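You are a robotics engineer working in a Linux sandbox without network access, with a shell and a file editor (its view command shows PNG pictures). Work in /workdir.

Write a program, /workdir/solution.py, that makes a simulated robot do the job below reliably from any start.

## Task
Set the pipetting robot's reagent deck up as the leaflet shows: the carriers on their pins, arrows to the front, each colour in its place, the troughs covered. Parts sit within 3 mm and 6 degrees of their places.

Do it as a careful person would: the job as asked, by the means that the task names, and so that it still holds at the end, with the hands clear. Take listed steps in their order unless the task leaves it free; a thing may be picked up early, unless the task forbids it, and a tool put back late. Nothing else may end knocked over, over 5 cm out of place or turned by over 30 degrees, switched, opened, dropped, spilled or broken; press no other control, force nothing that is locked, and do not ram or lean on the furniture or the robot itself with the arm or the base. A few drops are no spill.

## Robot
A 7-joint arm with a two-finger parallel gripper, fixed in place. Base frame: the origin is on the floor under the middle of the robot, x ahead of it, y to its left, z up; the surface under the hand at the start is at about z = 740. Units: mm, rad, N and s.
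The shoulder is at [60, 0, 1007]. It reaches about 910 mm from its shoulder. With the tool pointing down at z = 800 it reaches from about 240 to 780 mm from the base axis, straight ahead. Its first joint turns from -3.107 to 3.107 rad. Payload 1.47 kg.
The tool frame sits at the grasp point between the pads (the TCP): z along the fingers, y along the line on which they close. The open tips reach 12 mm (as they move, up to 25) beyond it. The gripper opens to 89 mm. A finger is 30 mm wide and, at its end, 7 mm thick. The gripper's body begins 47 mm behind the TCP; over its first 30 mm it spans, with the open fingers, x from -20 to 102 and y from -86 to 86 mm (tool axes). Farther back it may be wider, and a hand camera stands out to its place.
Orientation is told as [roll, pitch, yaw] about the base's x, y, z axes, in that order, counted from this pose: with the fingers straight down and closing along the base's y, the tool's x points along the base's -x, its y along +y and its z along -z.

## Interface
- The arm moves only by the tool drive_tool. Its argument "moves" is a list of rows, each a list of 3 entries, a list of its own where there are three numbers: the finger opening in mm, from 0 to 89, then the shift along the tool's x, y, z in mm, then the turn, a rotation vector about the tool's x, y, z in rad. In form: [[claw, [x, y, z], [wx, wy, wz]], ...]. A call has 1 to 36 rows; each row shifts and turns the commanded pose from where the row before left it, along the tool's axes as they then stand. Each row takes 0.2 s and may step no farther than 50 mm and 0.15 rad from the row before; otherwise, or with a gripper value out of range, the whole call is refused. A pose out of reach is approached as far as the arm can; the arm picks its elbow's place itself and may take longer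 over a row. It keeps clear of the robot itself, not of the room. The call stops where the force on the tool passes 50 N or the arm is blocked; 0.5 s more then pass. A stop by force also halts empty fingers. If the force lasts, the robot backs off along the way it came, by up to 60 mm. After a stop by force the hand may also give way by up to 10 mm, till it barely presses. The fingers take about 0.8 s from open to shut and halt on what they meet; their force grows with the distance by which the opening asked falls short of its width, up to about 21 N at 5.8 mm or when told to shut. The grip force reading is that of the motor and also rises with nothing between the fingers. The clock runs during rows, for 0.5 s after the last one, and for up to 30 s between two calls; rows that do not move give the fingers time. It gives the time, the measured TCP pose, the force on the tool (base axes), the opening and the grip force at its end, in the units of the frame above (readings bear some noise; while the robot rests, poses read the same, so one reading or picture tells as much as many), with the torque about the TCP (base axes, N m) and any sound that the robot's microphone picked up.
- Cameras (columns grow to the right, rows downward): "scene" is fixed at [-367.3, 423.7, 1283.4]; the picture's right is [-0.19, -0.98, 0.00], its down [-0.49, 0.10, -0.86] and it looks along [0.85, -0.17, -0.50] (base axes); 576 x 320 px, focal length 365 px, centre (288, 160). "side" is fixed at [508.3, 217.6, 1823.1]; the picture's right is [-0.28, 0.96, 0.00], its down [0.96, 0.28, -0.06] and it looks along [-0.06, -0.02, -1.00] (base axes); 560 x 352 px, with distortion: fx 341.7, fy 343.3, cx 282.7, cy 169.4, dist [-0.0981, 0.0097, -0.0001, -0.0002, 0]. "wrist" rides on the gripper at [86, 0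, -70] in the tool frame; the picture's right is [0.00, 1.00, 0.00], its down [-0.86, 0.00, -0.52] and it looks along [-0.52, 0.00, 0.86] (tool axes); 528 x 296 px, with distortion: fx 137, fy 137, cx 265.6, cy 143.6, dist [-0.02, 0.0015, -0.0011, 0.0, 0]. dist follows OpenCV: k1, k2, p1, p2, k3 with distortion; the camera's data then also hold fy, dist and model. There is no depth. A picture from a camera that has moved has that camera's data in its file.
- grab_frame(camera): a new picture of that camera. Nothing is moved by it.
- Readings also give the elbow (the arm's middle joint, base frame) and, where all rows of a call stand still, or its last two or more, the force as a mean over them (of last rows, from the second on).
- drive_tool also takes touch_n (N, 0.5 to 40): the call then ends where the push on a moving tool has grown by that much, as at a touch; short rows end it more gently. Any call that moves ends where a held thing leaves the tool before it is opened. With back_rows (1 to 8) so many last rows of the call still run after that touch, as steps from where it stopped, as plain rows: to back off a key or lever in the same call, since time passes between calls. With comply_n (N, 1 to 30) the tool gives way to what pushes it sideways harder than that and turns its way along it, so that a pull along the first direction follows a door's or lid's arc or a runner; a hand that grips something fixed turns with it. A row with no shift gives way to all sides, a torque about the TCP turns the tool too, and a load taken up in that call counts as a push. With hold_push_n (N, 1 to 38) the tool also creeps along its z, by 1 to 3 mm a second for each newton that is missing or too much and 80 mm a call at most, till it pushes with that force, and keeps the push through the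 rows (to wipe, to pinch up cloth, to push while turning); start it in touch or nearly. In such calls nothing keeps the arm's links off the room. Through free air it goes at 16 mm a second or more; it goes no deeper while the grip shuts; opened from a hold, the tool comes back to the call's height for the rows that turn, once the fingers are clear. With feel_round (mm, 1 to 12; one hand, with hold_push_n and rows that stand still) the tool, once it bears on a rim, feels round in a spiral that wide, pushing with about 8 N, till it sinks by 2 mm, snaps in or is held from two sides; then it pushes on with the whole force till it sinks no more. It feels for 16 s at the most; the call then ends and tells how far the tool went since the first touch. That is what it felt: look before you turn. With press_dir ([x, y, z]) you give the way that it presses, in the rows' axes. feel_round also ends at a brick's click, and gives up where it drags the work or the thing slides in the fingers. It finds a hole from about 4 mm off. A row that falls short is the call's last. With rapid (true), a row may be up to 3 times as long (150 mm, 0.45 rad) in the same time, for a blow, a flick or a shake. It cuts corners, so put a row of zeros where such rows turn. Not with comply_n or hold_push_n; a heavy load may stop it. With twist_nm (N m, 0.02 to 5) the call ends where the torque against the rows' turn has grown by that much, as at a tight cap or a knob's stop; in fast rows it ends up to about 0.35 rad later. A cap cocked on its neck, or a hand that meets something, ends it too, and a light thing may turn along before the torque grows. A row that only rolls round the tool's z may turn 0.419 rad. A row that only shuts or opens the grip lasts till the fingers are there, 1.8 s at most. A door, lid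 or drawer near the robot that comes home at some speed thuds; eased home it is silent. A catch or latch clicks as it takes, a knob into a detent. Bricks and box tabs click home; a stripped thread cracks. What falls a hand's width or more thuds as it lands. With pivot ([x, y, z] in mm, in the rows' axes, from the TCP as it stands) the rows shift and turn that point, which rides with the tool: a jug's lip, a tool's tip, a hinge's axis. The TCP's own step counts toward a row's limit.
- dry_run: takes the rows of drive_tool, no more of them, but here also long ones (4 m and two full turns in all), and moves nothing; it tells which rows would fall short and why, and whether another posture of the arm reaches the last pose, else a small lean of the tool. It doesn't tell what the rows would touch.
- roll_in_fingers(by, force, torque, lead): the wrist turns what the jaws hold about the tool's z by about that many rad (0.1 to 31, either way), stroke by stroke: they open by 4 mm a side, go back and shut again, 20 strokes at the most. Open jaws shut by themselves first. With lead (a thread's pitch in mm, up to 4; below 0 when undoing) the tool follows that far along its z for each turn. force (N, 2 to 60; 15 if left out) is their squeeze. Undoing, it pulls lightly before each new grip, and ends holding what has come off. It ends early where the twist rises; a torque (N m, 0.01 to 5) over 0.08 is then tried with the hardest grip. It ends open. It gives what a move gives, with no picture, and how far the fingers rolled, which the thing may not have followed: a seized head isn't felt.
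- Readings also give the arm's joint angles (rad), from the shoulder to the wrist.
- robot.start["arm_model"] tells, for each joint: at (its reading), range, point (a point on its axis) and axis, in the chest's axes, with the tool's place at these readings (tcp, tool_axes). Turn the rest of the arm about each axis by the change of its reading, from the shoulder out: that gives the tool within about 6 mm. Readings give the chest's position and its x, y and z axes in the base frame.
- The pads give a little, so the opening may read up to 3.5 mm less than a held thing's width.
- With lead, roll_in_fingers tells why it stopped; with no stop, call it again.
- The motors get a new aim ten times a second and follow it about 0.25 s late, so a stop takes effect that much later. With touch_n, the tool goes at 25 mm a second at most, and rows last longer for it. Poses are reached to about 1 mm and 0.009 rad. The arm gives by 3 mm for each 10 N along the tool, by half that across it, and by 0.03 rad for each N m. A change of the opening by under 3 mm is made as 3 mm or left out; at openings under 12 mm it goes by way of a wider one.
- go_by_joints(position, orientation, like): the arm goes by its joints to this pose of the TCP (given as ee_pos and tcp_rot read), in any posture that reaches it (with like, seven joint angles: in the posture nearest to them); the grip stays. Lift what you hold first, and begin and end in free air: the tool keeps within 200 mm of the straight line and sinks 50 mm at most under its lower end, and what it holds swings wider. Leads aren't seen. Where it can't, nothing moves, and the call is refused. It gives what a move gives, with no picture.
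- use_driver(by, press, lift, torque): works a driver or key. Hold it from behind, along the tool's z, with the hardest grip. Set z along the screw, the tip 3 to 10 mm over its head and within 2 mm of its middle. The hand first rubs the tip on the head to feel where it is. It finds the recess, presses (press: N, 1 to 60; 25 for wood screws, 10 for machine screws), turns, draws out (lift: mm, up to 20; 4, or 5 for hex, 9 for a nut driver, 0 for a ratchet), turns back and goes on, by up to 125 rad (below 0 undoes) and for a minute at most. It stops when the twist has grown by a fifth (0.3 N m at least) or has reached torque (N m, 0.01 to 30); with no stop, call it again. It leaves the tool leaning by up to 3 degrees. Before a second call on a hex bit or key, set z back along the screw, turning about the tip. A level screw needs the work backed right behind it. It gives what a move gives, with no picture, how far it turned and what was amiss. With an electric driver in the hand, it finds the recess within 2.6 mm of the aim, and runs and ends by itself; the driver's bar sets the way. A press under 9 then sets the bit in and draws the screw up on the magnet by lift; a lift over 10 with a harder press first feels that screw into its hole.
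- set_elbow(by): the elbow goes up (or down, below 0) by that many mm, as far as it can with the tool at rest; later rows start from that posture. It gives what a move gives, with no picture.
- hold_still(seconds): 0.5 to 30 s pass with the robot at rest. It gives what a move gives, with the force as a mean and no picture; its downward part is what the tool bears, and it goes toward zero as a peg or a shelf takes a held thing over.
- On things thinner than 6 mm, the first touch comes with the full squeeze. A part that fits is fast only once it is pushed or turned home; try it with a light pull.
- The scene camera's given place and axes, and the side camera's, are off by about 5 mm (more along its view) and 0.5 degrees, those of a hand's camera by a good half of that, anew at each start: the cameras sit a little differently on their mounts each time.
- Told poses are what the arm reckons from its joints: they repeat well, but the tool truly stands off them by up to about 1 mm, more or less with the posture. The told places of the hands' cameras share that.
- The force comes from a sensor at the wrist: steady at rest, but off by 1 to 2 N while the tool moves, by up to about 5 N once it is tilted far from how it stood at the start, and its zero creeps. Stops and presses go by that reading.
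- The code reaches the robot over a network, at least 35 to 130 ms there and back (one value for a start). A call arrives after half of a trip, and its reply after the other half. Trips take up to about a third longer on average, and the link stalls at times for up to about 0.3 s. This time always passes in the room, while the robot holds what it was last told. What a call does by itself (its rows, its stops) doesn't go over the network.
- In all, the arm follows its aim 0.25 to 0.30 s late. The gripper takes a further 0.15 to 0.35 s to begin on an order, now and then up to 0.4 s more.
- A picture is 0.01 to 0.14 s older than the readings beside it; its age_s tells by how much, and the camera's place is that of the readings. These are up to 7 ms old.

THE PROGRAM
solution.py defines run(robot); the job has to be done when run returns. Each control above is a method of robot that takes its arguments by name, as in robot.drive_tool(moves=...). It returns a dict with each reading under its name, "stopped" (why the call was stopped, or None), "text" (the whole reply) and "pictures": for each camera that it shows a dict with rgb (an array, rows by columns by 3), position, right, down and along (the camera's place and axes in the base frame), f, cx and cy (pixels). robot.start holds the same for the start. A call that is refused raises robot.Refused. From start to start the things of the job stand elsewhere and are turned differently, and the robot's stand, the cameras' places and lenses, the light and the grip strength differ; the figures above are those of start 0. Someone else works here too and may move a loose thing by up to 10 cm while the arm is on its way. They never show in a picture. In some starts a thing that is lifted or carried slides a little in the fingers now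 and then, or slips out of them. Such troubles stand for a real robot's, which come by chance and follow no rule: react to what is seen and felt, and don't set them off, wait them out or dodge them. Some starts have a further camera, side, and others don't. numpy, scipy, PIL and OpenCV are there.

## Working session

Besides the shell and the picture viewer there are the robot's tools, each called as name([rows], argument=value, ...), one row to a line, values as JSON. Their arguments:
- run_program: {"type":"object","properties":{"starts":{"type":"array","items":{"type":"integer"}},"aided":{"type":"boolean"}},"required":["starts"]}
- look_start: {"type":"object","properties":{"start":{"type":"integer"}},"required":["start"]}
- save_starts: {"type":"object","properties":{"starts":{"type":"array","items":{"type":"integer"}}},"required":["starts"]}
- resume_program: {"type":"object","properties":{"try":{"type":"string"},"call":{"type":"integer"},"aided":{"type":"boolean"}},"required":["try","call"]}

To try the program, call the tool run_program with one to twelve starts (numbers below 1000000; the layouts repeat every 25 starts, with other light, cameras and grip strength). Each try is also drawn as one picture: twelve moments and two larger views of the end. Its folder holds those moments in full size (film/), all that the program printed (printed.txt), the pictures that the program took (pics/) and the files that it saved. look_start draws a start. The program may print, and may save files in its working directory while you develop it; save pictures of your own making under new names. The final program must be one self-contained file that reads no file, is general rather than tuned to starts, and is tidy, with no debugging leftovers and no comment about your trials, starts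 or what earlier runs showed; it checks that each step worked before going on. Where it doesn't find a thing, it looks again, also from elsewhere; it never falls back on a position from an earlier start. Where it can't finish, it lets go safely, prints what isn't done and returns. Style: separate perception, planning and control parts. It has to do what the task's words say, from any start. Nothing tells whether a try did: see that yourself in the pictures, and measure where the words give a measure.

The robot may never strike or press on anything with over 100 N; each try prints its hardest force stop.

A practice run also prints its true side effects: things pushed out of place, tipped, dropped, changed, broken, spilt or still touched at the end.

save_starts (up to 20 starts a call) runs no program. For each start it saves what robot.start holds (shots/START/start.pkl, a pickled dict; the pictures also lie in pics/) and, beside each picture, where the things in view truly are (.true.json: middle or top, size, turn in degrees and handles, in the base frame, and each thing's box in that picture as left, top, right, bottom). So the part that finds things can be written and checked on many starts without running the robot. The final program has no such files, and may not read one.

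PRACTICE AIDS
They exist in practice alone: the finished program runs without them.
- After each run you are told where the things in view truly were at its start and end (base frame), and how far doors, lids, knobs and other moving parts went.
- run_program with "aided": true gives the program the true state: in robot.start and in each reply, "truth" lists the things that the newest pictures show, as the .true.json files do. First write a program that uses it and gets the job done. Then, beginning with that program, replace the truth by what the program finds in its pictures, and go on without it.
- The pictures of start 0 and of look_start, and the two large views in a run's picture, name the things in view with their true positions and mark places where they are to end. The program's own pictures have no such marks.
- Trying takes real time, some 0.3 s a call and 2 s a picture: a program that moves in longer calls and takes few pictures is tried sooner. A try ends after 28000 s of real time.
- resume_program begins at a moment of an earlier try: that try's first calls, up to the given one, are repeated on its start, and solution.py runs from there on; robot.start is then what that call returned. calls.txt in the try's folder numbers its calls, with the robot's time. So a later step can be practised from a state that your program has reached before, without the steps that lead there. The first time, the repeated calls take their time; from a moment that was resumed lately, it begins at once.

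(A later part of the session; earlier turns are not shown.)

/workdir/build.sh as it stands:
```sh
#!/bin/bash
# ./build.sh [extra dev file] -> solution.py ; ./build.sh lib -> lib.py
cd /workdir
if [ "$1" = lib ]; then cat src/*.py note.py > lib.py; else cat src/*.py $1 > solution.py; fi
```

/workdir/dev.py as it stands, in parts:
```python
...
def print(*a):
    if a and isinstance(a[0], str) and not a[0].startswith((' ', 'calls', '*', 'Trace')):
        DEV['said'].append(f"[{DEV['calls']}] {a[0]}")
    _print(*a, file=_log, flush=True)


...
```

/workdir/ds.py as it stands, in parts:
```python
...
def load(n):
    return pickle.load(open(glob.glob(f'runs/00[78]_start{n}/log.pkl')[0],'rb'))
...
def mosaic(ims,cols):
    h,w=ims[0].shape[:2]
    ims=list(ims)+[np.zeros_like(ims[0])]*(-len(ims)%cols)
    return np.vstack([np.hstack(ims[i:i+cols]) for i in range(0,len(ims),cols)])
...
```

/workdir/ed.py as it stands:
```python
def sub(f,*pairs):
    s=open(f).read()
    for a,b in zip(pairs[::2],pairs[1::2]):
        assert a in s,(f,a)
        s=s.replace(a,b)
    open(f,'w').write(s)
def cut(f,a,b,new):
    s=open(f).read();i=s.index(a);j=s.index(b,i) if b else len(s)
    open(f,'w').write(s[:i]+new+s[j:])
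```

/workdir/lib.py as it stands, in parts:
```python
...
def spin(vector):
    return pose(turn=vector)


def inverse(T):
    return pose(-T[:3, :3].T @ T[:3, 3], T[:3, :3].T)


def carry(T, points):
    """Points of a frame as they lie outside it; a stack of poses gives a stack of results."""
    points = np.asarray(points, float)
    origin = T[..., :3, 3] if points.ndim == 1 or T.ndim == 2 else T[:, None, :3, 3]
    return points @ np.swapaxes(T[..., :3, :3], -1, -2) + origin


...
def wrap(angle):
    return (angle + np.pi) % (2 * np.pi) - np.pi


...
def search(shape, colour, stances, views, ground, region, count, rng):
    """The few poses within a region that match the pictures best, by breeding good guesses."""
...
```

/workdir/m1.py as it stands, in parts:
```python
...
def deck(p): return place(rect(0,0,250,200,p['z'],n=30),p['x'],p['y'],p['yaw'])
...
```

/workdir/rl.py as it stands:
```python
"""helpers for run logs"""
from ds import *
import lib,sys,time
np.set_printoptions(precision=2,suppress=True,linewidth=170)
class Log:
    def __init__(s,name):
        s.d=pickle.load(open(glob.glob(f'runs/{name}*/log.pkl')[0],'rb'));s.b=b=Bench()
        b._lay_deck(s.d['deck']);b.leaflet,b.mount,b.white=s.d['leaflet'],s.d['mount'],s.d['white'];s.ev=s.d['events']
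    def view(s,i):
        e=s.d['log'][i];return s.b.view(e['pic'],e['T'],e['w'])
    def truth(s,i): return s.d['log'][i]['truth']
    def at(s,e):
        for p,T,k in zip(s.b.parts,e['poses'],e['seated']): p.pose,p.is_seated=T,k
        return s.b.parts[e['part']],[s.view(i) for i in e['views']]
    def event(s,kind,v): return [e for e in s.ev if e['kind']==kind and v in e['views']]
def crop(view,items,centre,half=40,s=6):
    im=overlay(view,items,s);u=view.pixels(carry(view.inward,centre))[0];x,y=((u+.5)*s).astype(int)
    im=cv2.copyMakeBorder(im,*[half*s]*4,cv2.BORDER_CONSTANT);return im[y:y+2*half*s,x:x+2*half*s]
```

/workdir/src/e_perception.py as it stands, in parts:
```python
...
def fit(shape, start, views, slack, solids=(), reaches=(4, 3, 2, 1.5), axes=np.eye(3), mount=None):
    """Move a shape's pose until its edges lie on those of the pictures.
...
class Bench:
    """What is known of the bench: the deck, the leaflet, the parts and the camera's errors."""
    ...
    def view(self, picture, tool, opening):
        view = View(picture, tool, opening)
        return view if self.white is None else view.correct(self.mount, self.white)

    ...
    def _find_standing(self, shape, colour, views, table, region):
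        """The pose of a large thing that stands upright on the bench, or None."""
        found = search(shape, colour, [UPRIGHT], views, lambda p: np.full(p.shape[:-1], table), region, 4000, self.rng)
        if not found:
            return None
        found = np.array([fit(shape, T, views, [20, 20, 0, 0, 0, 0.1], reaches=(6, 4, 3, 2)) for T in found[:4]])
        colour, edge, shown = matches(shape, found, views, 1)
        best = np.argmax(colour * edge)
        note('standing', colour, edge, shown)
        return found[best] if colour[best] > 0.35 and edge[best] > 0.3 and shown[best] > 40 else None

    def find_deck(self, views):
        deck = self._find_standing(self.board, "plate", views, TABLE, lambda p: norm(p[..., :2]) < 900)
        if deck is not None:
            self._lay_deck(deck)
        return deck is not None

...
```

View /workdir/runs/014_start208/film.png

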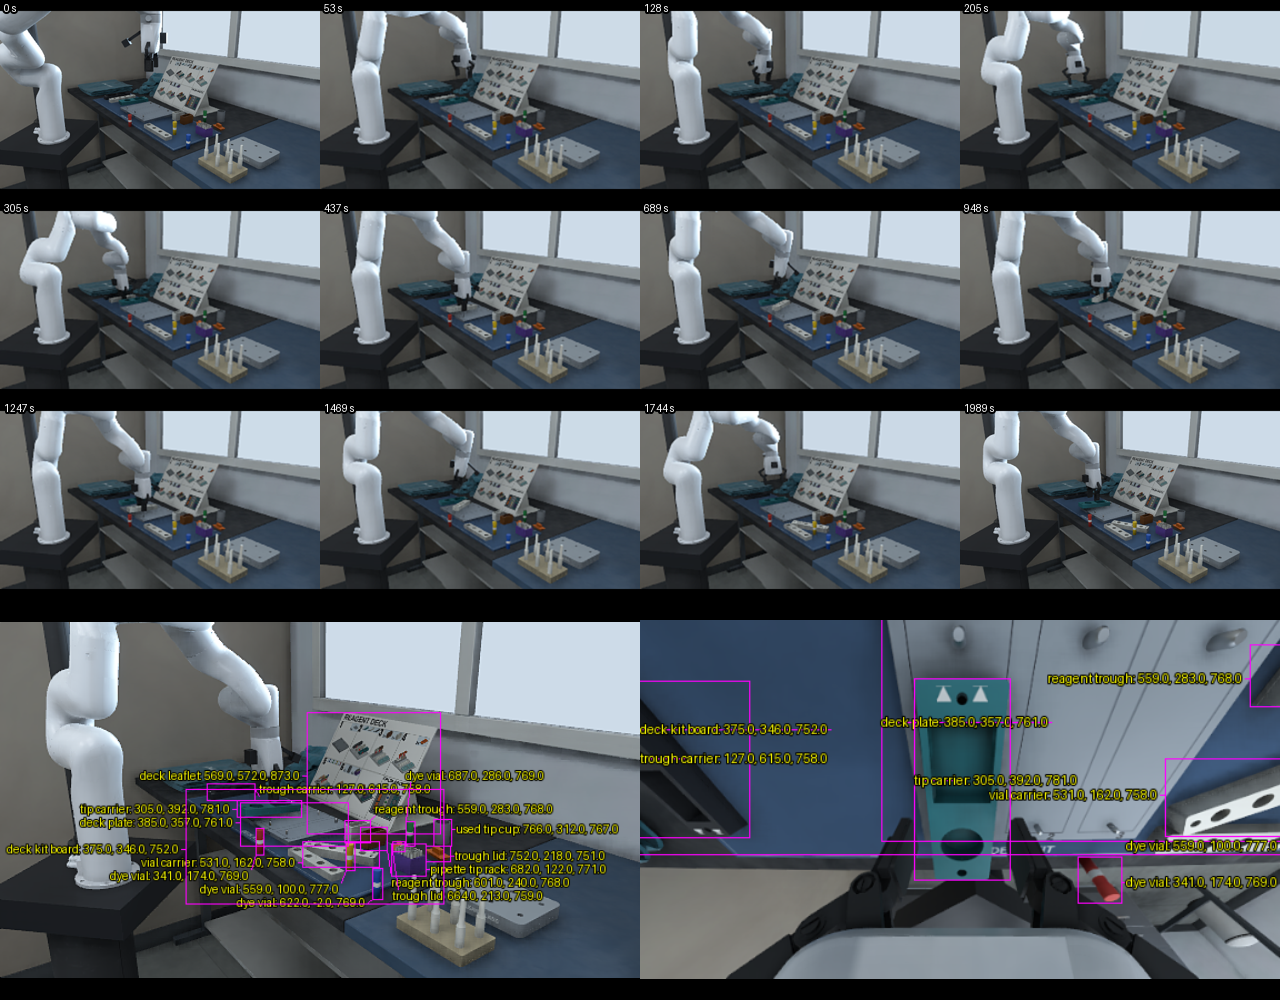

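```bash
cd /workdir && export OMP_NUM_THREADS=1 OPENBLAS_NUM_THREADS=1 && python - <<'E'
from ed import *
sub('src/e_perception.py','''        """The pose of a large thing that stands upright on the bench, or None."""''','''        """The pose of a large thing that stands on the bench with its front to the robot, or None."""''',
'''        found = np.array([fit(shape, T, views, [20, 20, 0, 0, 0, 0.1], reaches=(6, 4, 3, 2)) for T in found[:4]])
''','''        found = [T if inverse(T)[1, 3] < 0 else T @ spin(Z * np.pi) for T in found]
        found = np.array([fit(shape, T, views, [20, 20, 0, 0, 0, 0.1], reaches=(6, 4, 3, 2)) for T in found])
''')
E
./build.sh lib && cat > q17.py <<'E'
from rl import *
import glob,os
info={}
lib.note=lambda k,*a: info.__setitem__(k,a)
for f in sorted(glob.glob('runs/01[1-9]*/log.pkl')):
    d=pickle.load(open(f,'rb'));out=[]
    t=[t for e in d['log'] for t in e['truth'] if t['name']=='deck plate'][0]
    tl=[t for e in d['log'] for t in e['truth'] if t['name']=='deck leaflet']
    for seed in range(3):
        b=Bench();b.rng=np.random.default_rng(seed);e=d['log'][0];V=[b.view(e['pic'],e['T'],e['w'])]
        ok=b.find_deck(V);c,ed,n=info['standing'];i=np.argmax(c*ed)
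        out.append(f"c{c[i]:.2f} e{ed[i]:.2f} n{n[i]:.0f} "+(f"{(b.deck[:2,3]-t['centre'][:2]).round(0)} {np.degrees(wrap(np.arctan2(b.deck[1,0],b.deck[0,0])-np.radians(t['yaw']))):.1f}" if ok else 'NONE'))
    lf=d['leaflet']
    print(f[5:17],*out,'leaflet',None if lf is None or not tl else ((carry(lf,(0,96.5,0))[:2]-tl[0]['centre'][:2]).round(0),round(np.degrees(np.arctan2(lf[1,0],lf[0,0]))-tl[0]['yaw'],1)),sep=' | ',flush=True)
E
python q17.py
```

```text
011_start203 | c0.77 e0.56 n251 [ 2. -2.] -0.3 | c0.77 e0.56 n251 [ 2. -2.] -0.3 | c0.77 e0.56 n251 [ 2. -2.] -0.3 | leaflet | (array([1., 1.]), np.float64(0.1))
011_start205 | c0.79 e0.47 n234 [5. 1.] -0.3 | c0.79 e0.47 n234 [5. 1.] -0.3 | c0.79 e0.47 n234 [5. 1.] -0.3 | leaflet | (array([ 2., -1.]), np.float64(0.0))
011_start221 | c0.52 e0.37 n243 [-6.  1.] 0.4 | c0.52 e0.37 n243 [-6.  1.] 0.4 | c0.52 e0.37 n243 [-6.  1.] 0.4 | leaflet | (array([1., 0.]), np.float64(0.6))
012_start200 | c0.65 e0.43 n244 [-2. -3.] 0.0 | c0.65 e0.43 n244 [-2. -3.] 0.0 | c0.65 e0.43 n244 [-2. -3.] 0.0 | leaflet | (array([0., 0.]), np.float64(-0.4))
012_start201 | c0.67 e0.36 n280 [ 0. -4.] -0.5 | c0.67 e0.37 n280 [ 0. -4.] -0.5 | c0.67 e0.37 n280 [ 0. -4.] -0.5 | leaflet | (array([-1.,  2.]), np.float64(0.9))
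012_start206 | c0.75 e0.51 n206 [3. 1.] -0.3 | c0.75 e0.51 n206 [3. 1.] -0.3 | c0.75 e0.51 n206 [3. 1.] -0.3 | leaflet | (array([3., 1.]), np.float64(-0.3))
012_start217 | c0.61 e0.48 n284 [-5.  2.] -0.0 | c0.61 e0.48 n284 [-5.  2.] -0.0 | c0.61 e0.48 n284 [-5.  2.] -0.0 | leaflet | (array([1., 2.]), np.float64(-0.3))
013_start202 | c0.78 e0.53 n223 [0. 2.] -0.2 | c0.78 e0.53 n223 [0. 2.] -0.2 | c0.78 e0.53 n223 [0. 2.] -0.2 | leaflet | (array([1., 0.]), np.float64(-0.0))
013_start209 | c0.78 e0.51 n251 [1. 2.] -0.2 | c0.78 e0.51 n251 [1. 2.] -0.2 | c0.78 e0.51 n251 [1. 2.] -0.2 | leaflet | (array([1., 0.]), np.float64(-0.2))
013_start223 | c0.69 e0.38 n182 [-3.  0.] -1.0 | c0.69 e0.38 n182 [-3.  0.] -1.0 | c0.69 e0.38 n181 [-3.  0.] -1.0 | leaflet | (array([1., 1.]), np.float64(-0.4))
013_start226 | c0.66 e0.47 n285 [5. 5.] -0.4 | c0.66 e0.47 n285 [5. 5.] -0.4 | c0.65 e0.47 n285 [5. 5.] -0.4 | leaflet | (array([1., 1.]), np.float64(0.3))
014_start204 | c0.72 e0.50 n278 [ 7. -4.] 0.2 | c0.72 e0.50 n278 [ 7. -4.] 0.2 | c0.72 e0.50 n278 [ 7. -4.] 0.2 | leaflet | (array([ 1., -0.]), np.float64(-0.2))
014_start207 | c0.76 e0.58 n316 [ 1. -1.] 0.3 | c0.76 e0.58 n316 [ 1. -1.] 0.3 | c0.76 e0.58 n316 [ 1. -1.] 0.3 | leaflet | (array([ 2., -0.]), np.float64(0.7))
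014_start208 | c0.37 e0.29 n170 NONE | c0.50 e0.48 n289 [0. 1.] 0.2 | c0.50 e0.48 n289 [0. 1.] 0.2 | leaflet | None
014_start211 | c0.75 e0.52 n287 [-5.  2.] -0.2 | c0.75 e0.52 n287 [-5.  2.] -0.2 | c0.75 e0.52 n287 [-5.  2.] -0.2 | leaflet | (array([ 3., -0.]), np.float64(0.0))
014_start251 | c0.67 e0.51 n252 [-4.  4.] 0.4 | c0.67 e0.51 n252 [-4.  4.] 0.4 | c0.67 e0.51 n252 [-4.  4.] 0.4 | leaflet | (array([2., 1.]), np.float64(0.5))
```

```bash
cd /workdir && cat > sm.py <<'E'
"""print only the odd lines of dev logs"""
import sys,re,glob
for name in sys.argv[1:]:
  for f in sorted(glob.glob(f'runs/{name}*/dev.txt')):
    print('=====',f)
    for l in open(f):
        l=l.rstrip();odd=False
        m=re.search(r'ERR \[(.*?)\] yaw (\S+) tilt (\d+)/(\d+)',l)
        if m:
            e=[abs(float(x)) for x in m.group(1).split()];far=re.search(r' v\d+ ',l) or 'confirm' in l
            c=re.search(r'c(\S+) e(\S+) n(\d+)$',l)
            odd=max(e)>(4 if far else 2) or abs(float(m.group(2)))>(6 if far else 3) or abs(int(m.group(3))-int(m.group(4)))>(8 if far else 3)
            if c and 'confirm' not in l and 'in hand' not in l and not re.search(r'v\[\d+\]',l): odd|=float(c.group(1))<.5 or float(c.group(2))<.32
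            s=re.search(r'slid \[(.*?)\] (\S+)',l)
            if s: odd|=max(abs(float(x)) for x in s.group(1).split())>3 or abs(float(s.group(2)))>.03
        elif 'lowered' in l: odd=abs(float(re.search(r'short (\S+)',l).group(1)))>2.2
        elif 'miss' in l: odd=max(abs(float(x)) for x in re.search(r'\[([^\]]*?)\] tilt',l).group(1).split())>1.6
        elif ' plan ' in l: odd='PARK' in l or float(l.split()[-1])>1.6
        else: odd=True
        if odd: print(l[:185])
E
python sm.py 014_start251 014_start204 014_start207 014_start211
```

```text
===== runs/014_start251/dev.txt
  [33] find green vial v14 @[439. -19.   9.] ERR [ 1.3 -0.7 -0.7] yaw -0 tilt 90/89 c0.80 e0.31 n58
  [60] plan vial carrier seat w34 lean 0.52->0.52 tw 0 grip [ -0. -28.  32.] cost 1.88
  [72] lowered short 10.6 f [-0.7, -0.7, -0.3] stopped in row 15: the force on the tool changed by as much
  [73] felt short -1.7 f [-0.5, -2.9, 10.2] None
  [75] SHORT by [0.71 0.13 6.03] [ 0.01 -0.01  0.04] j [ 1.03  0.25 -0.11  2.23 -0.89  0.54 -1.41]
  [86] plan trough carrier PARK w40 lean 0.79->0.79 tw 0.65 grip [ 0. 42. 33.] cost 6.57
  [90] confirm trough carrier v[31] @[-381.  -17.   17.] ERR [27.3 43.6 -1.4] yaw 5 tilt 0/0 c0.06 e-0.05 n160
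trough carrier: things have moved
  [101] plan trough carrier PARK w40 lean 0.79->0.79 tw 0.25 grip [-0.  4. 33.] cost 4.79
  [179] lowered short 12.1 f [-1.0, -0.6, 0.4] stopped in row 14: the force on the tool changed by as much
  [180] STOPPED drive_tool: stopped in row 4: it sank and bears again, or is held from two sides;  | f [-0.4, 0.1, 0.5] w 28.1 j [0.721, 0.764, 0.112, 1.377, -0.098, 1.012, 0.855]
  [180] felt short -1.4 f [-0.4, 0.1, 0.5] stopped in row 4: it sank and bears again, or is held from t
  [285] plan green vial PARK w18 lean 0.00->0.00 tw 0 grip [ 0. 21. 30.] cost 6.09
  [304] plan green vial seat w18 lean 1.05->0.52 tw 0 grip [ 0. 20. 54.] cost 3.14
  [384] in hand tip rack v[118] @[ 83. -34.  99.] ERR [ 0.7 -0.4  1.9] yaw -0 tilt 0/0 slid [-0.   0.4 -3.7] 0.000 [1.8 1.8 1.7 1.  1.1 1.7 1.7] c0.71 e0.40 n18
  [385] SHORT by [-1.1  -0.29 -4.24] [-0.   -0.   -0.01] j [ 0.87  0.27 -0.21  2.17  0.09  0.71  0.59]
  [385] lowered short 2.7 f [-0.9, 0.7, 4.9] None
The deck is set up.
===== runs/014_start204/dev.txt
  [92] STOPPED drive_tool: stopped in row 36: the held thing left the tool; the commanded pose is | f [-0.1, 0.0, 0.1] w 0.0 j [0.771, 0.227, 0.084, 2.114, -0.033, 0.803, -0.22]
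trough carrier: it slipped out of the fingers
  [215] plan red vial seat w18 lean 0.52->0.52 tw 0 grip [-0. 10. 74.] cost 2.54
  [297] in hand blue vial v[93] @[ -1.  51. 106.] ERR [-1.9 -2.2  2.9] yaw 0 tilt 15/1 slid [-2.1  0.2 -5.1] -0.251 [1.  1.9 1.  1.5 1.7 1.2 1.2] c0.80 e0.26 n17
  [300] in hand blue vial v[94] @[  1.  55. 102.] ERR [-3.  -3.4  2.3] yaw -0 tilt 0/15 slid [-0.  -0.  -0.1] -0.000 [2.2 2.2 1.9 2.  2.  1.1 2.1] c0.80 e0.28 n17
  [301] lowered short 18.5 f [-0.7, -1.0, 1.4] stopped in row 13: the force on the tool changed by as much
  [302] felt short 18.0 f [-2.6, -2.1, 8.5] None
  [303] SHORT by [0.4 0.4 4.5] [ 0. -0. -0.] j [ 0.47  0.21  0.21  2.38  0.31  0.05 -0.42]
  [305] in hand blue vial v[95] @[ -0.  54. 102.] ERR [-1.8 -2.   1.9] yaw 0 tilt 0/9 slid [-0.   0.  -0.1] 0.000 [2.  2.  1.9 1.8 1.2 1.7 1.9] c0.80 e0.31 n17
  [306] lowered short 17.6 f [-0.8, -0.7, 0.9] stopped in row 12: the force on the tool changed by as much
  [307] STOPPED drive_tool: stopped in row 4: it sank and bears again, or is held from two sides;  | f [0.2, -0.8, 0.8] w 17.6 j [0.508, 0.274, 0.171, 2.398, 0.307, -0.023, -0.438]
  [307] felt short 3.1 f [0.2, -0.8, 0.8] stopped in row 4: it sank and bears again, or is held from t
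  [319] find tip rack v[99] @[325.  69.  33.] ERR [-0.1 -1.7  2.2] yaw 1 tilt 0/0 c0.80 e0.33 n65
The deck is set up.
===== runs/014_start207/dev.txt
  [33] find green vial v14 @[ 223. -173.   29.] ERR [ 0.7 -1.1  0.2] yaw -0 tilt 0/0 c0.67 e0.31 n62
  [113] find blue vial v[38] @[304. 109.  37.] ERR [ 0.8 -2.4 -0.5] yaw 0 tilt 0/0 c0.64 e0.27 n56
  [144] lowered short 12.7 f [-0.3, 0.4, -0.7] stopped in row 14: the force on the tool changed by as much
  [145] felt short -0.5 f [2.7, -0.4, 6.0] None
  [147] SHORT by [1.9  0.68 4.1 ] [-0. -0. -0.] j [ 0.19 -0.11 -0.16  2.46 -0.01  0.79  0.04]
  [158] plan lid of the white trough seat w26 lean 0.26->0.26 tw 0 grip [-12.   0.  37.] cost 2.89
  [334] lowered short 13.8 f [-1.1, 0.1, -0.4] stopped in row 13: the force on the tool changed by as much
  [335] STOPPED drive_tool: stopped in row 4: it sank and bears again, or is held from two sides;  | f [0.8, 0.6, -1.1] w 44.0 j [-0.403, 0.108, 0.023, 2.356, -0.108, 0.93, -0.3]
  [335] felt short -0.2 f [0.8, 0.6, -1.1] stopped in row 4: it sank and bears again, or is held from t
  [343] find tip rack v[104, 105] @[ 83. -34.  50.] ERR [ 0.4 -0.2 -0.6] yaw 0 tilt 0/0 home 2.04 free 1.96 c0.80 e0.31 n49
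The deck is set up.
===== runs/014_start211/dev.txt
  [119] lowered short 13.4 f [-0.3, -0.7, 0.0] stopped in row 14: the force on the tool changed by as much
  [120] STOPPED drive_tool: stopped in row 4: it sank and bears again, or is held from two sides;  | f [-0.5, 0.1, 0.1] w 28.0 j [0.915, 0.168, -0.119, 2.318, 0.031, 0.654, -0.014]
  [120] felt short -0.2 f [-0.5, 0.1, 0.1] stopped in row 4: it sank and bears again, or is held from t
  [178] find used tip cup v[57, 58] @[ 287. -170.   30.] ERR [-0.2 -0.8 -0.2] yaw 0 tilt 164/15 c0.89 e0.38 n56
  [178] NEIGHBOUR used tip cup 0.7
  [250] plan green vial seat w18 lean 0.52->0.52 tw 0 grip [  0. -16.  59.] cost 1.75
  [309] lowered short 13.2 f [-0.7, 0.0, -0.6] stopped in row 14: the force on the tool changed by as much
  [310] STOPPED drive_tool: stopped in row 4: it sank and bears again, or is held from two sides;  | f [-0.2, 0.8, 0.2] w 37.6 j [0.487, 0.412, -0.003, 1.963, 0.01, 0.73, -0.04]
  [310] felt short -0.3 f [-0.2, 0.8, 0.2] stopped in row 4: it sank and bears again, or is held from t
  [322] find tip rack v[99, 100] @[ 376. -136.   34.] ERR [ 0.8 -2.2  3.5] yaw -3 tilt 6/0 c0.83 e0.38 n55
  [326] find tip rack v[101] @[ 374. -136.   31.] ERR [-0.6 -1.4  0. ] yaw -0 tilt 4/0 c0.77 e0.34 n56
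  [332] in hand tip rack v[103] @[ 82. -35.  91.] ERR [-0.1 -1.4 -0.5] yaw -0 tilt 7/6 slid [-0.7  0.   4.7] -0.129 [1.2 2.2 1.7 2.3 2.3 1.7 0.5] c0.71 e0.35 n18
The deck is set up.
```

```bash
cd /workdir && export OMP_NUM_THREADS=1 OPENBLAS_NUM_THREADS=1 && grep -B3 -A1 "short 1[0-9]" runs/014_start2{51,07,11}/dev.txt | cut -c10-200 | grep -v felt; sed -n '/blue vial v\[89/,/miss blue/p' runs/014_start204/dev.txt | cut -c1-180; cat > q18.py <<'E'
from rl import *
L=Log('014_start204');b=L.b;ims=[]
for v in (93,94,95):
    e=L.event('in hand',v)[0];p,V=L.at(e);c=carry(e['T'],p.shape.middle)
    ims+=[crop(V[0],[],c,30,7),crop(V[0],[(p.shape,e['T'])],c,30,7),crop(V[0],[(p.shape,e['more'][0])],c,30,7)]
cv2.imwrite('v/a.png',mosaic(ims,3))
L=Log('014_start208');e=L.d['log'][0];cv2.imwrite('v/b.png',cv2.resize(e['pic']['rgb'][...,::-1],None,fx=2,fy=2))
E
python q18.py
```

```text
start251/dev.txt-  [60] find vial carrier v[22, 23] @[-287.    0.   17.] ERR [-0.  -0.5 -1.1] yaw 0 tilt 0/0 c0.96 e0.69 n128
start251/dev.txt-  [60] plan vial carrier seat w34 lean 0.52->0.52 tw 0 grip [ -0. -28.  32.] cost 1.88
start251/dev.txt-  [71] in hand vial carrier v[26] @[ 1. -1. 79.] ERR [ 0.1 -0.1 -0.3] yaw 0 tilt 0/0 slid [-0.1 -0.2 -1.1] 0.001 [4.5 4.5 4.6 2.9 3.2 1.8 4.6] c0.82 e0.53 n12
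start251/dev.txt:  [72] lowered short 10.6 f [-0.7, -0.7, -0.3] stopped in row 15: the force on the tool changed by as much 

start251/dev.txt-  [168] find green vial v[53] @[439. -20.   8.] ERR [ 0.9 -1.  -0.9] yaw -0 tilt 90/89 c0.64 e0.21 n56
start251/dev.txt-  [168] plan brown trough seat w28 lean 0.00->0.00 tw 0 grip [ 0.  0. 50.] cost 0.40
start251/dev.txt-  [178] in hand brown trough v[57] @[-81.  34.  92.] ERR [-1.  -0.4 -1.8] yaw 0 tilt 0/0 slid [0.  0.5 0.9] -0.001 [3.1 3.1 3.3 2.4 3.  1.7 2.8] c0.79 e0.47 n26
start251/dev.txt:  [179] lowered short 12.1 f [-1.0, -0.6, 0.4] stopped in row 14: the force on the tool changed by as much 
start251/dev.txt-  [180] STOPPED drive_tool: stopped in row 4: it sank and bears again, or is held from two sides;  | f [-0.4, 0.1, 0.5] w 28.1 j [0.721, 0.764, 0.112, 1.377, -0.098, 1.012, 0

start207/dev.txt-  [133] confirm tip rack v[43] @[425.  75.  29.] ERR [0.5 0.2 1.1] yaw -0 tilt 10/11 c0.84 e0.31 n51
start207/dev.txt-  [133] plan brown trough seat w28 lean 0.00->0.00 tw 0 grip [ 0.  0. 50.] cost 0.42
start207/dev.txt-  [143] in hand brown trough v[47] @[-82.  34.  94.] ERR [ 0.4 -0.5 -1.2] yaw 0 tilt 0/0 slid [-0.   0.3 -0.3] -0.000 [3.5 3.5 3.2 2.5 3.4 1.6 3.5] c0.82 e0.46 n26
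start207/dev.txt:  [144] lowered short 12.7 f [-0.3, 0.4, -0.7] stopped in row 14: the force on the tool changed by as much 

start207/dev.txt-  [322] find tip rack v[99, 100] @[425.  74.  28.] ERR [ 0.1 -0.5 -0.5] yaw 0 tilt 11/11 c0.74 e0.42 n48
start207/dev.txt-  [322] plan tip rack seat w44 lean 0.25->0.26 tw 0 grip [ 0.  9. 50.] cost 0.82
start207/dev.txt-  [333] in hand tip rack v[103] @[ 82. -34.  96.] ERR [-0.6 -0.2 -0.6] yaw -0 tilt 0/1 slid [-0.3  0.2 -0.1] -0.000 [1.5 1.5 1.4 1.4 0.9 0.9 1.5] c0.82 e0.38 n18
start207/dev.txt:  [334] lowered short 13.8 f [-1.1, 0.1, -0.4] stopped in row 13: the force on the tool changed by as much 
start207/dev.txt-  [335] STOPPED drive_tool: stopped in row 4: it sank and bears again, or is held from two sides;  | f [0.8, 0.6, -1.1] w 44.0 j [-0.403, 0.108, 0.023, 2.356, -0.108, 0.93, -

start211/dev.txt-  [108] find white trough v[36, 37] @[175.  70.  27.] ERR [ 0.8 -0.3 -0.6] yaw -0 tilt 0/0 c0.89 e0.64 n80
start211/dev.txt-  [108] plan white trough seat w28 lean 0.00->0.00 tw 0 grip [ 0.  0. 50.] cost 0.41
start211/dev.txt-  [118] in hand white trough v[40] @[-82. -36.  93.] ERR [ 0.3 -0.6 -1.2] yaw -0 tilt 0/1 slid [-0.2  0.  -0.6] -0.001 [3.9 3.9 4.1 3.8 4.  3.5 4.1] c0.86 e0.47 n26
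start211/dev.txt:  [119] lowered short 13.4 f [-0.3, -0.7, 0.0] stopped in row 14: the force on the tool changed by as much 
start211/dev.txt-  [120] STOPPED drive_tool: stopped in row 4: it sank and bears again, or is held from two sides;  | f [-0.5, 0.1, 0.1] w 28.0 j [0.915, 0.168, -0.119, 2.318, 0.031, 0.654, -

start211/dev.txt-  [298] find used tip cup v[92, 93] @[ 287. -170.   30.] ERR [ 0.  -0.8  0.2] yaw -0 tilt 15/15 c0.94 e0.57 n75
start211/dev.txt-  [298] plan used tip cup seat w38 lean 0.27->0.00 tw 0 grip [ 0. -0. 51.] cost 0.45
start211/dev.txt-  [308] in hand used tip cup v[96] @[ 81.  39. 100.] ERR [ 0.1 -0.8 -0.1] yaw -0 tilt 0/1 slid [ 0.1 -0.1 -0.3] -0.000 [4.1 4.1 4.1 4.1 2.5 3.  4.1] c0.89 e0.48 n33
start211/dev.txt:  [309] lowered short 13.2 f [-0.7, 0.0, -0.6] stopped in row 14: the force on the tool changed by as much 
start211/dev.txt-  [310] STOPPED drive_tool: stopped in row 4: it sank and bears again, or is held from two sides;  | f [-0.2, 0.8, 0.2] w 37.6 j [0.487, 0.412, -0.003, 1.963, 0.01, 0.73, -0.
  [287] find blue vial v[89, 90] @[249. 155.  29.] ERR [-0.2 -0.9 -0.1] yaw -0 tilt 0/0 c0.81 e0.52 n60
  [287] plan blue vial seat w18 lean 0.26->0.26 tw 0 grip [ 0. -1. 57.] cost 0.60
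  [297] in hand blue vial v[93] @[ -1.  51. 106.] ERR [-1.9 -2.2  2.9] yaw 0 tilt 15/1 slid [-2.1  0.2 -5.1] -0.251 [1.  1.9 1.  1.5 1.7 1.2 1.2] c0.80 e0.26 n17
  [300] in hand blue vial v[94] @[  1.  55. 102.] ERR [-3.  -3.4  2.3] yaw -0 tilt 0/15 slid [-0.  -0.  -0.1] -0.000 [2.2 2.2 1.9 2.  2.  1.1 2.1] c0.80 e0.28 n17
  [301] lowered short 18.5 f [-0.7, -1.0, 1.4] stopped in row 13: the force on the tool changed by as much 
  [302] felt short 18.0 f [-2.6, -2.1, 8.5] None
  [303] SHORT by [0.4 0.4 4.5] [ 0. -0. -0.] j [ 0.47  0.21  0.21  2.38  0.31  0.05 -0.42]
  [305] in hand blue vial v[95] @[ -0.  54. 102.] ERR [-1.8 -2.   1.9] yaw 0 tilt 0/9 slid [-0.   0.  -0.1] 0.000 [2.  2.  1.9 1.8 1.2 1.7 1.9] c0.80 e0.31 n17
  [306] lowered short 17.6 f [-0.8, -0.7, 0.9] stopped in row 12: the force on the tool changed by as much 
  [307] STOPPED drive_tool: stopped in row 4: it sank and bears again, or is held from two sides;  | f [0.2, -0.8, 0.8] w 17.6 j [0.508, 0.274, 0.171, 2.398, 0.307, -0.023, -0.438]
  [307] felt short 3.1 f [0.2, -0.8, 0.8] stopped in row 4: it sank and bears again, or is held from t
  [315] find blue vial v[96, 97] @[-0. 55. 57.] ERR [-0.7 -0.5 -0.1] yaw -0 tilt 0/0 home 2.63 free 2.61 c0.70 e0.50 n47
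  [315] miss blue vial [-0.4  0.7 -0. ] tilt 0.000 yaw 0.000
```

View /workdir/v/a.png

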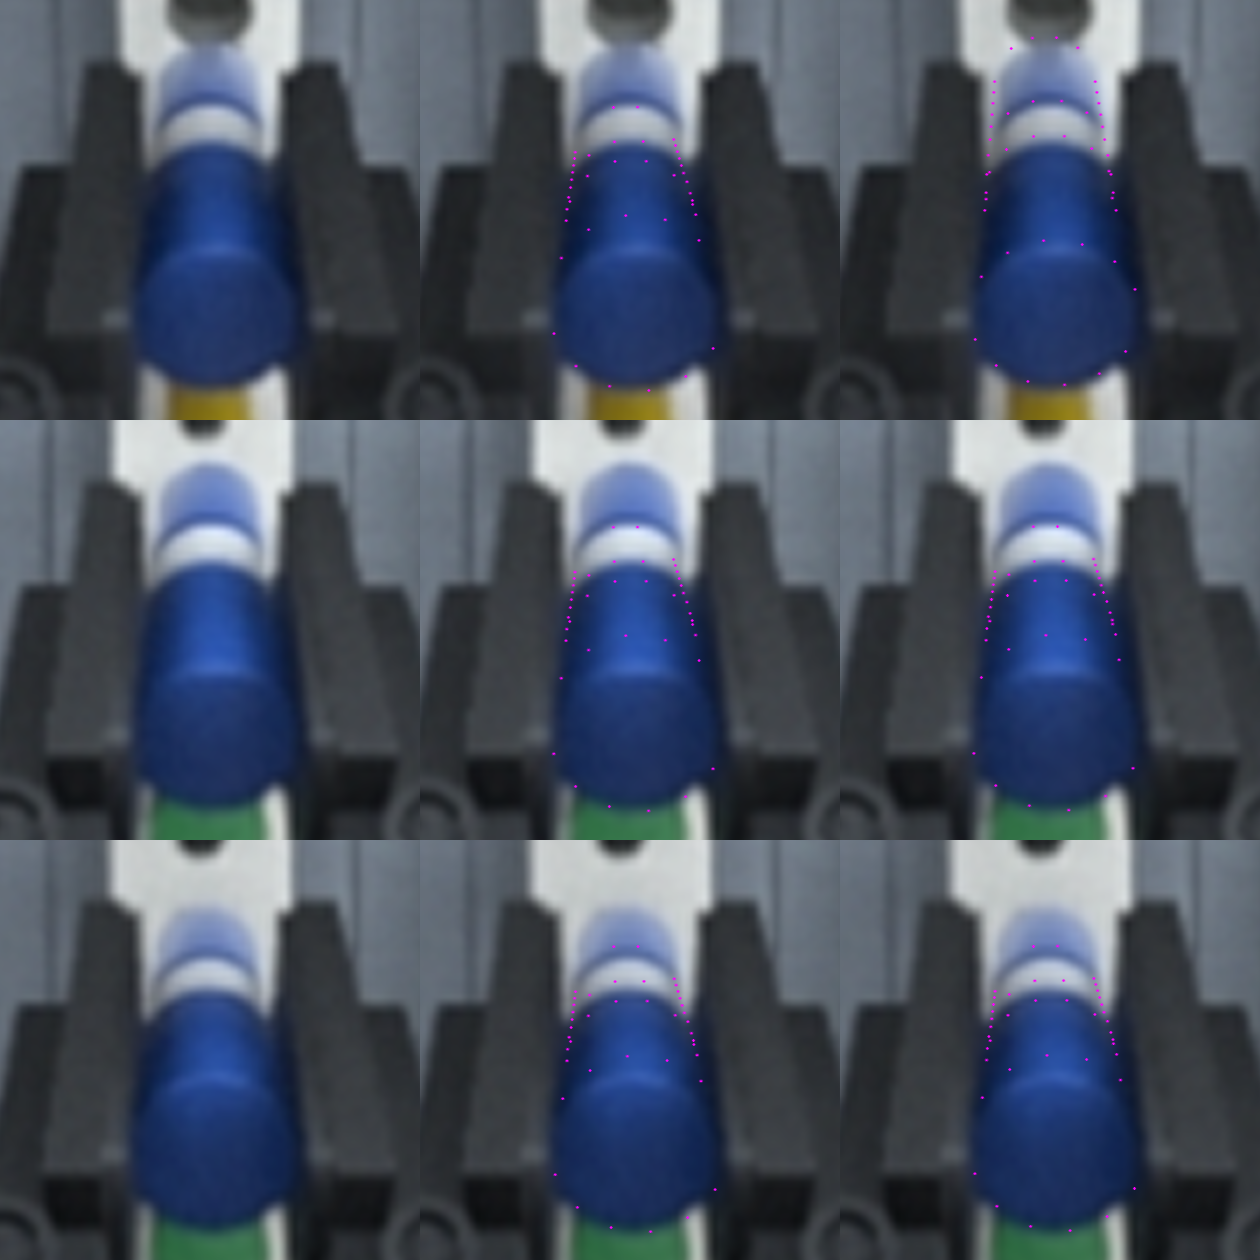

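View /workdir/v/b.png

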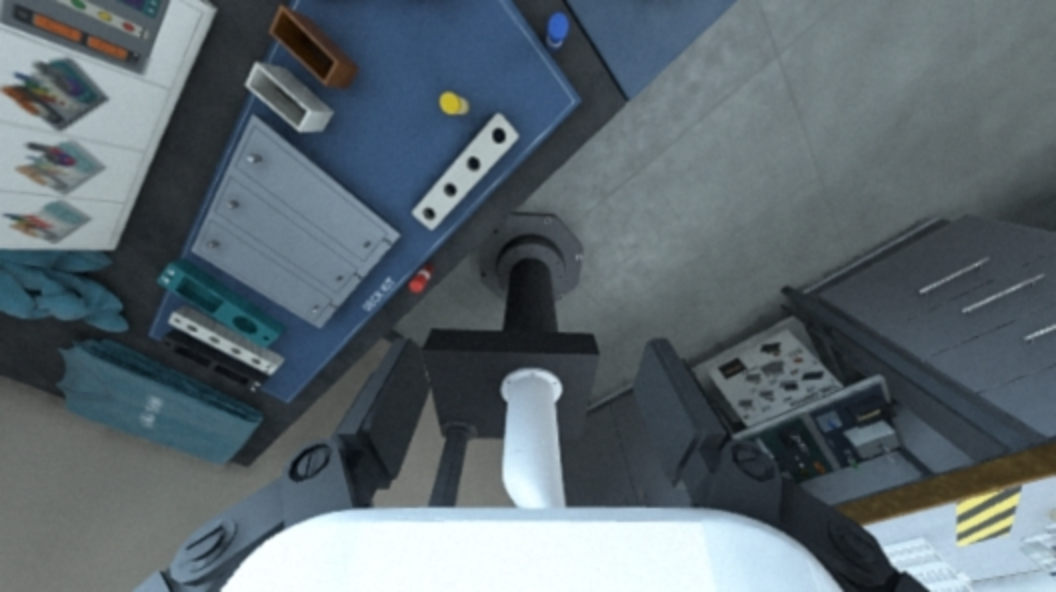

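```bash
cd /workdir && export OMP_NUM_THREADS=1 OPENBLAS_NUM_THREADS=1 && cat q3.py c3.py; grep -h "in hand" runs/01[1-4]*/dev.txt | grep -v "^$" | python -c "
import sys,re
n=0
for l in sys.stdin:
    n+=1
    s=re.search(r'tilt (\d+)/(\d+) slid \[(.*?)\] (\S+)',l)
    if s and (max(abs(float(x)) for x in s.group(3).split())>2.5 or abs(float(s.group(4)))>.02 or abs(int(s.group(1))-int(s.group(2)))>2) and 'vial carrier' not in l: print(l.strip()[:170])
print(n)"
```

```text
"""replay in-hand events"""
from rl import *
info={}
lib.note=lambda k,*a: info.__setitem__(k,a)
for name in sys.argv[1:]:
  L=Log(name)
  for e in L.ev:
    if e['kind']!='in hand': continue
    p,(V,)=L.at(e);ex=e['more'][0];t0=time.time();T=L.b.in_hand(p,ex,V);dt=time.time()-t0;T2=info['in hand'][1];R=V.tool[:3,:3].T
    d,dy,dt_,t=error(p,T2,L.truth(e['views'][0]));d0=error(p,ex,L.truth(e['views'][0]))[0]
    print(name,e['views'],f'{p.name:24s}','true slide',(R@-d0).round(1),'tilt',t['tilt'],'| err',(R@d).round(1),f'tilt {np.degrees(tilt(T2)):.0f}',info['in hand'][4].round(1),'shows',np.round(np.ravel(info['shows']),2),'' if T is not None else 'NONE',f'{dt:.1f}s')
import re,numpy as np
E=[]
for b in open('/workdir/o3_after.txt'):
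    g=np.array(re.search(r'err \[(.*?)\]',b).group(1).split(),float);t=[int(x) for x in re.findall(r'tilt (\d+)',b)];E.append(g)
    if abs(g).max()>1.7 or abs(t[0]-t[1])>2 or 'NONE' in b: print(b[4:].rstrip()[:190])
print(np.sqrt((np.array(E)**2).mean(0)),np.median(abs(np.array(E)),0))
[49] in hand trough carrier v[19] @[300. -15.  42.] ERR [ -6.   -2.1 -17.4] yaw 1 tilt 0/1 slid [-18.2  -0.2  10.6] 0.000 [2.5 2.5 2.3 2.7 2.3 2.1] c0.75 e0.24 n34
[68] in hand trough carrier v[24] @[-82.   0.  72.] ERR [0.4 0.1 0.4] yaw 0 tilt 0/1 slid [-0.   0.4  5.7] 0.001 [3.4 3.4 4.1 4.3 2.9 3.9] c0.81 e0.32 n42
[118] in hand tip carrier v[38] @[83.  0. 75.] ERR [-2.1  0.  -0. ] yaw 0 tilt 1/2 slid [0.3 0.3 2.6] -0.005 [5.1 5.1 5.5 4.  6.4 6.4] c0.86 e0.53 n55
[321] in hand green vial v[97] @[  0.  18. 101.] ERR [-3.3  0.  -2.1] yaw -0 tilt 0/178 slid [ 0.  -0.  -0.4] 0.000 [3.3 3.3 3.1 3.5 3.1 2.6] c0.52 e0.54 n16
[326] in hand green vial v[98] @[ -0.  17. 105.] ERR [-2.7 -0.7 -1.8] yaw -0 tilt 0/177 slid [-2.1 -0.  -2.2] -0.000 [2.8 2.8 2.8 2.8 2.6 2.8] c0.47 e0.50 n16
[331] in hand green vial v[99] @[228.  31.  61.] ERR [-2.7  1.   1. ] yaw -0 tilt 82/90 slid [-1.5  0.  -2.8] -0.144 [1.5 3.2 1.5 1.6 1.9 1.6] c0.68 e0.39 n16
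[334] in hand green vial v[100] @[226.  30.  82.] ERR [-1.3 -0.6 -0.6] yaw 0 tilt 6/171 slid [1.3 0.  0.4] 0.101 [2.2 2.2 3.  3.  3.  2.7] c0.50 e0.50 n16
[373] in hand green vial v[114] @[ -0.  17. 103.] ERR [-1.6  0.3 -0.9] yaw 0 tilt 0/180 slid [ 0.   0.1 -2.2] -0.000 [2.5 2.5 2.5 2.2 2.2 2.1] c0.67 e0.39 n20
[378] in hand green vial v[115] @[ -0.  18. 103.] ERR [-1.4  0.3 -0. ] yaw -0 tilt 0/179 slid [ 0.   0.  -1.2] 0.000 [2.4 2.4 2.  2.5 2.3 2.1] c0.66 e0.35 n20
[383] in hand green vial v[116] @[225.  29.  83.] ERR [-1.3  0.4 -0.2] yaw -0 tilt 0/179 slid [ 0.   0.  -0.3] 0.000 [2.6 2.6 2.3 2.2 2.5 2.1] c0.73 e0.35 n20
[402] in hand green vial v[121] @[ -1.  18. 102.] ERR [-3.1 -0.1 -2.9] yaw -0 tilt 0/179 slid [ 0.1  0.  -0.7] 0.000 [2.5 2.5 2.4 2.6 2.6 2.3] c0.71 e0.36 n20
[407] in hand green vial v[122] @[  0.  18. 102.] ERR [-3.1 -0.2 -2.6] yaw 0 tilt 0/179 slid [0.  0.1 0.1] 0.000 [2.5 2.5 2.5 2.2 2.3 1.9] c0.69 e0.35 n20
[412] in hand green vial v[123] @[225.  30.  82.] ERR [-3.1  0.2 -2.5] yaw -0 tilt 0/179 slid [-0.  0.  0.] 0.000 [2.8 2.8 2.8 2.6 2.4 2.3] c0.76 e0.38 n20
[431] in hand green vial v[128] @[  0.  18. 103.] ERR [-2.1 -0.1 -2.1] yaw -0 tilt 0/179 slid [ 0.1  0.  -1.8] 0.000 [2.6 2.6 2.6 2.5 2.7 2.2] c0.70 e0.37 n20
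[436] in hand green vial v[129] @[  0.  18. 101.] ERR [-2.8  0.2 -1.7] yaw 0 tilt 0/179 slid [0.  0.  0.4] 0.000 [2.5 2.5 2.5 2.4 2.3 2. ] c0.71 e0.36 n20
[458] in hand green vial v[134] @[  0.  17. 101.] ERR [-3.6 -0.1 -2.7] yaw 0 tilt 0/179 slid [ 0.1  0.1 -0.4] 0.000 [2.3 2.3 2.4 2.6 2.6 2.2] c0.70 e0.33 n20
[463] in hand green vial v[135] @[ -0.  18. 101.] ERR [-2.7  0.3 -2.7] yaw 0 tilt 0/180 slid [0.  0.1 0.3] 0.000 [2.5 2.5 2.5 2.5 2.5 1.9] c0.72 e0.34 n20
[468] in hand green vial v[136] @[226.  30.  83.] ERR [-2.9  0.6 -2.2] yaw 0 tilt 0/179 slid [ 0.   0.  -1.1] 0.000 [2.7 2.7 2.5 2.4 2.2 2.5] c0.74 e0.36 n20
[487] in hand green vial v[141] @[  0.  19. 104.] ERR [-2.9 -0.1 -2.1] yaw 0 tilt 0/180 slid [ 0.   0.  -2.4] 0.000 [2.8 2.8 2.7 2.6 2.2 2.8] c0.71 e0.40 n20
[492] in hand green vial v[142] @[ -0.  18. 102.] ERR [-2.9  0.4 -2.9] yaw -0 tilt 0/179 slid [0.  0.1 0.6] 0.000 [2.5 2.5 2.6 2.4 2.4 2.2] c0.69 e0.37 n20
[497] in hand green vial v[143] @[225.  31.  84.] ERR [-1.9  0.4 -1.5] yaw -0 tilt 0/179 slid [ 0.   0.  -1.6] 0.000 [2.5 2.5 2.5 2.3 2.3 2.4] c0.73 e0.34 n20
[536] in hand green vial v[157] @[  0.  18. 103.] ERR [-2.9 -0.1 -3.3] yaw 0 tilt 0/179 slid [ 0.   0.1 -1.6] 0.000 [2.7 2.7 2.7 2.9 3.  2.3] c0.72 e0.37 n20
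[541] in hand green vial v[158] @[  0.  17. 100.] ERR [-3.3 -0.1 -3.2] yaw 0 tilt 0/180 slid [0.  0.1 1.7] 0.000 [2.3 2.3 2.3 2.4 2.4 2.2] c0.71 e0.33 n20
[546] in hand green vial v[159] @[225.  30.  82.] ERR [-2.8  0.1 -2.3] yaw 0 tilt 0/178 slid [-0.   0.1  0. ] 0.000 [2.8 2.8 2.5 2.5 2.2 2.4] c0.76 e0.37 n20
[565] in hand green vial v[164] @[  0.  18. 103.] ERR [-2.7  0.1 -2.5] yaw 0 tilt 0/179 slid [ 0.   0.1 -1. ] 0.000 [2.6 2.6 2.8 2.4 2.7 2.3] c0.71 e0.37 n20
[570] in hand green vial v[165] @[ -0.  17. 101.] ERR [-4.5  0.4 -4.5] yaw -0 tilt 14/166 slid [-1.5  0.1  1.4] -0.248 [1.1 2.7 2.5 2.4 2.4 2.8] c0.75 e0.33 n20
[573] in hand green vial v[166] @[  0.  18. 102.] ERR [-3.2 -0.  -5.2] yaw -0 tilt 0/179 slid [-0.   0.  -0.4] 0.000 [2.2 2.2 2.1 2.3 2.2 2.5] c0.77 e0.25 n20
[578] in hand green vial v[167] @[224.  30.  85.] ERR [-3.2  0.1 -3.1] yaw -0 tilt 0/177 slid [ 0.3 -0.  -1.6] 0.000 [2.7 2.7 2.6 2.6 2.7 2.7] c0.82 e0.31 n20
[597] in hand green vial v[172] @[  0.  19. 104.] ERR [-2.9  0.  -1.8] yaw -0 tilt 0/179 slid [ 0.1  0.1 -3.3] 0.000 [2.5 2.5 2.4 2.5 2.7 1.9] c0.68 e0.37 n20
[602] in hand green vial v[173] @[  0.  18. 101.] ERR [-2.9  0.1 -2.1] yaw 0 tilt 0/179 slid [0.  0.  0.5] 0.000 [2.5 2.5 1.9 2.9 2.3 2.5] c0.70 e0.35 n20
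[607] in hand green vial v[174] @[225.  30.  83.] ERR [-2.4  0.6 -2.3] yaw 0 tilt 0/179 slid [0.  0.  0.1] 0.000 [2.5 2.5 2.6 2.3 2.4 2.2] c0.74 e0.33 n20
[78] in hand trough carrier v[26] @[-82.  -1.  72.] ERR [-0.1 -0.7 -5.2] yaw -0 tilt 0/1 slid [2.1 0.1 4.7] 0.000 [3.4 3.4 3.2 2.9 2.6 3.5] c0.74 e0.34 n14
[375] in hand tip rack v[115] @[ 81. -34.  99.] ERR [ 1.3 -0.7  4.5] yaw 0 tilt 0/1 slid [ 2.2 -0.  -2.9] 0.000 [1.8 1.8 1.5 1.9 1.8 1.6] c0.56 e0.38 n23
[257] in hand yellow vial v[84] @[ -0. -18. 105.] ERR [-0.1  0.1  0.9] yaw -0 tilt 0/1 slid [ 0.8 -0.1 -3.1] -0.000 [1.6 1.6 1.5 1.8 2.  1.8 1.3] c0.71 e0.33 n20
[49] in hand trough carrier v[19] @[-81.   1.  68.] ERR [ 1.4  0.3 -0.3] yaw 0 tilt 6/6 slid [2.7 0.3 8.8] 0.104 [1.  2.3 2.1 2.8 1.  2.  1. ] c0.61 e0.51 n32
[308] in hand used tip cup v[96] @[82. 40. 97.] ERR [-0.9 -0.3 -1.8] yaw 0 tilt 3/3 slid [0.1 0.1 1.9] -0.047 [1.5 1.5 1.7 2.6 1.9 1.6 1.7] c0.69 e0.47 n21
[333] in hand tip rack v[103] @[ 81. -35. 100.] ERR [ 0.7 -0.2  9. ] yaw 0 tilt 0/8 slid [-0.   0.1 -4.8] 0.000 [1.1 1.1 0.9 1.1 1.1 1.  0.4] c0.65 e0.17 n18
[110] in hand trough carrier v[37] @[179. -15. 135.] ERR [0.7 0.  0.6] yaw 0 tilt 90/90 slid [1.5 0.2 4.7] -0.001 [3.  3.  2.7 3.6 3.7 2.4 1.5] c0.81 e0.58 n42
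[131] in hand trough carrier v[42] @[-315.  -76.   62.] ERR [ 0.2  0.5 -0.5] yaw 179 tilt 0/179 slid [-0.8 -0.   1. ] -0.000 [0.8 0.8 0.7 0.7 0.4 0.5 0.8] c0.80 e0.12 n34
[297] in hand blue vial v[93] @[ -1.  51. 106.] ERR [-1.9 -2.2  2.9] yaw 0 tilt 15/1 slid [-2.1  0.2 -5.1] -0.251 [1.  1.9 1.  1.5 1.7 1.2 1.2] c0.80 e0.26 n17
[300] in hand blue vial v[94] @[  1.  55. 102.] ERR [-3.  -3.4  2.3] yaw -0 tilt 0/15 slid [-0.  -0.  -0.1] -0.000 [2.2 2.2 1.9 2.  2.  1.1 2.1] c0.80 e0.28 n17
[305] in hand blue vial v[95] @[ -0.  54. 102.] ERR [-1.8 -2.   1.9] yaw 0 tilt 0/9 slid [-0.   0.  -0.1] 0.000 [2.  2.  1.9 1.8 1.2 1.7 1.9] c0.80 e0.31 n17
[555] in hand tip carrier v[172] @[81.  1. 75.] ERR [-0.9  0.3 -1.1] yaw 0 tilt 5/5 slid [ 0.2  0.  -0.2] -0.091 [1.6 6.  6.  6.  1.6 1.5 1.6] c0.86 e0.69 n55
[617] in hand tip carrier v[193] @[82. -1. 78.] ERR [-0.8  0.1 -1.5] yaw 0 tilt 4/4 slid [ 0.3  0.1 -0.6] -0.065 [1.8 6.  1.8 6.  6.  1.7 1.8] c0.86 e0.70 n55
[659] in hand tip carrier v[205] @[82.  0. 79.] ERR [-1.   0.1 -0.9] yaw 0 tilt 3/3 slid [ 0.4  0.2 -0.8] -0.062 [1.9 6.3 6.2 1.9 1.6 1.7 2. ] c0.87 e0.71 n55
[332] in hand tip rack v[103] @[ 82. -35.  91.] ERR [-0.1 -1.4 -0.5] yaw -0 tilt 7/6 slid [-0.7  0.   4.7] -0.129 [1.2 2.2 1.7 2.3 2.3 1.7 0.5] c0.71 e0.35 n18
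[384] in hand tip rack v[118] @[ 83. -34.  99.] ERR [ 0.7 -0.4  1.9] yaw -0 tilt 0/0 slid [-0.   0.4 -3.7] 0.000 [1.8 1.8 1.7 1.  1.1 1.7 1.7] c0.71 e0.40 n18
263
```

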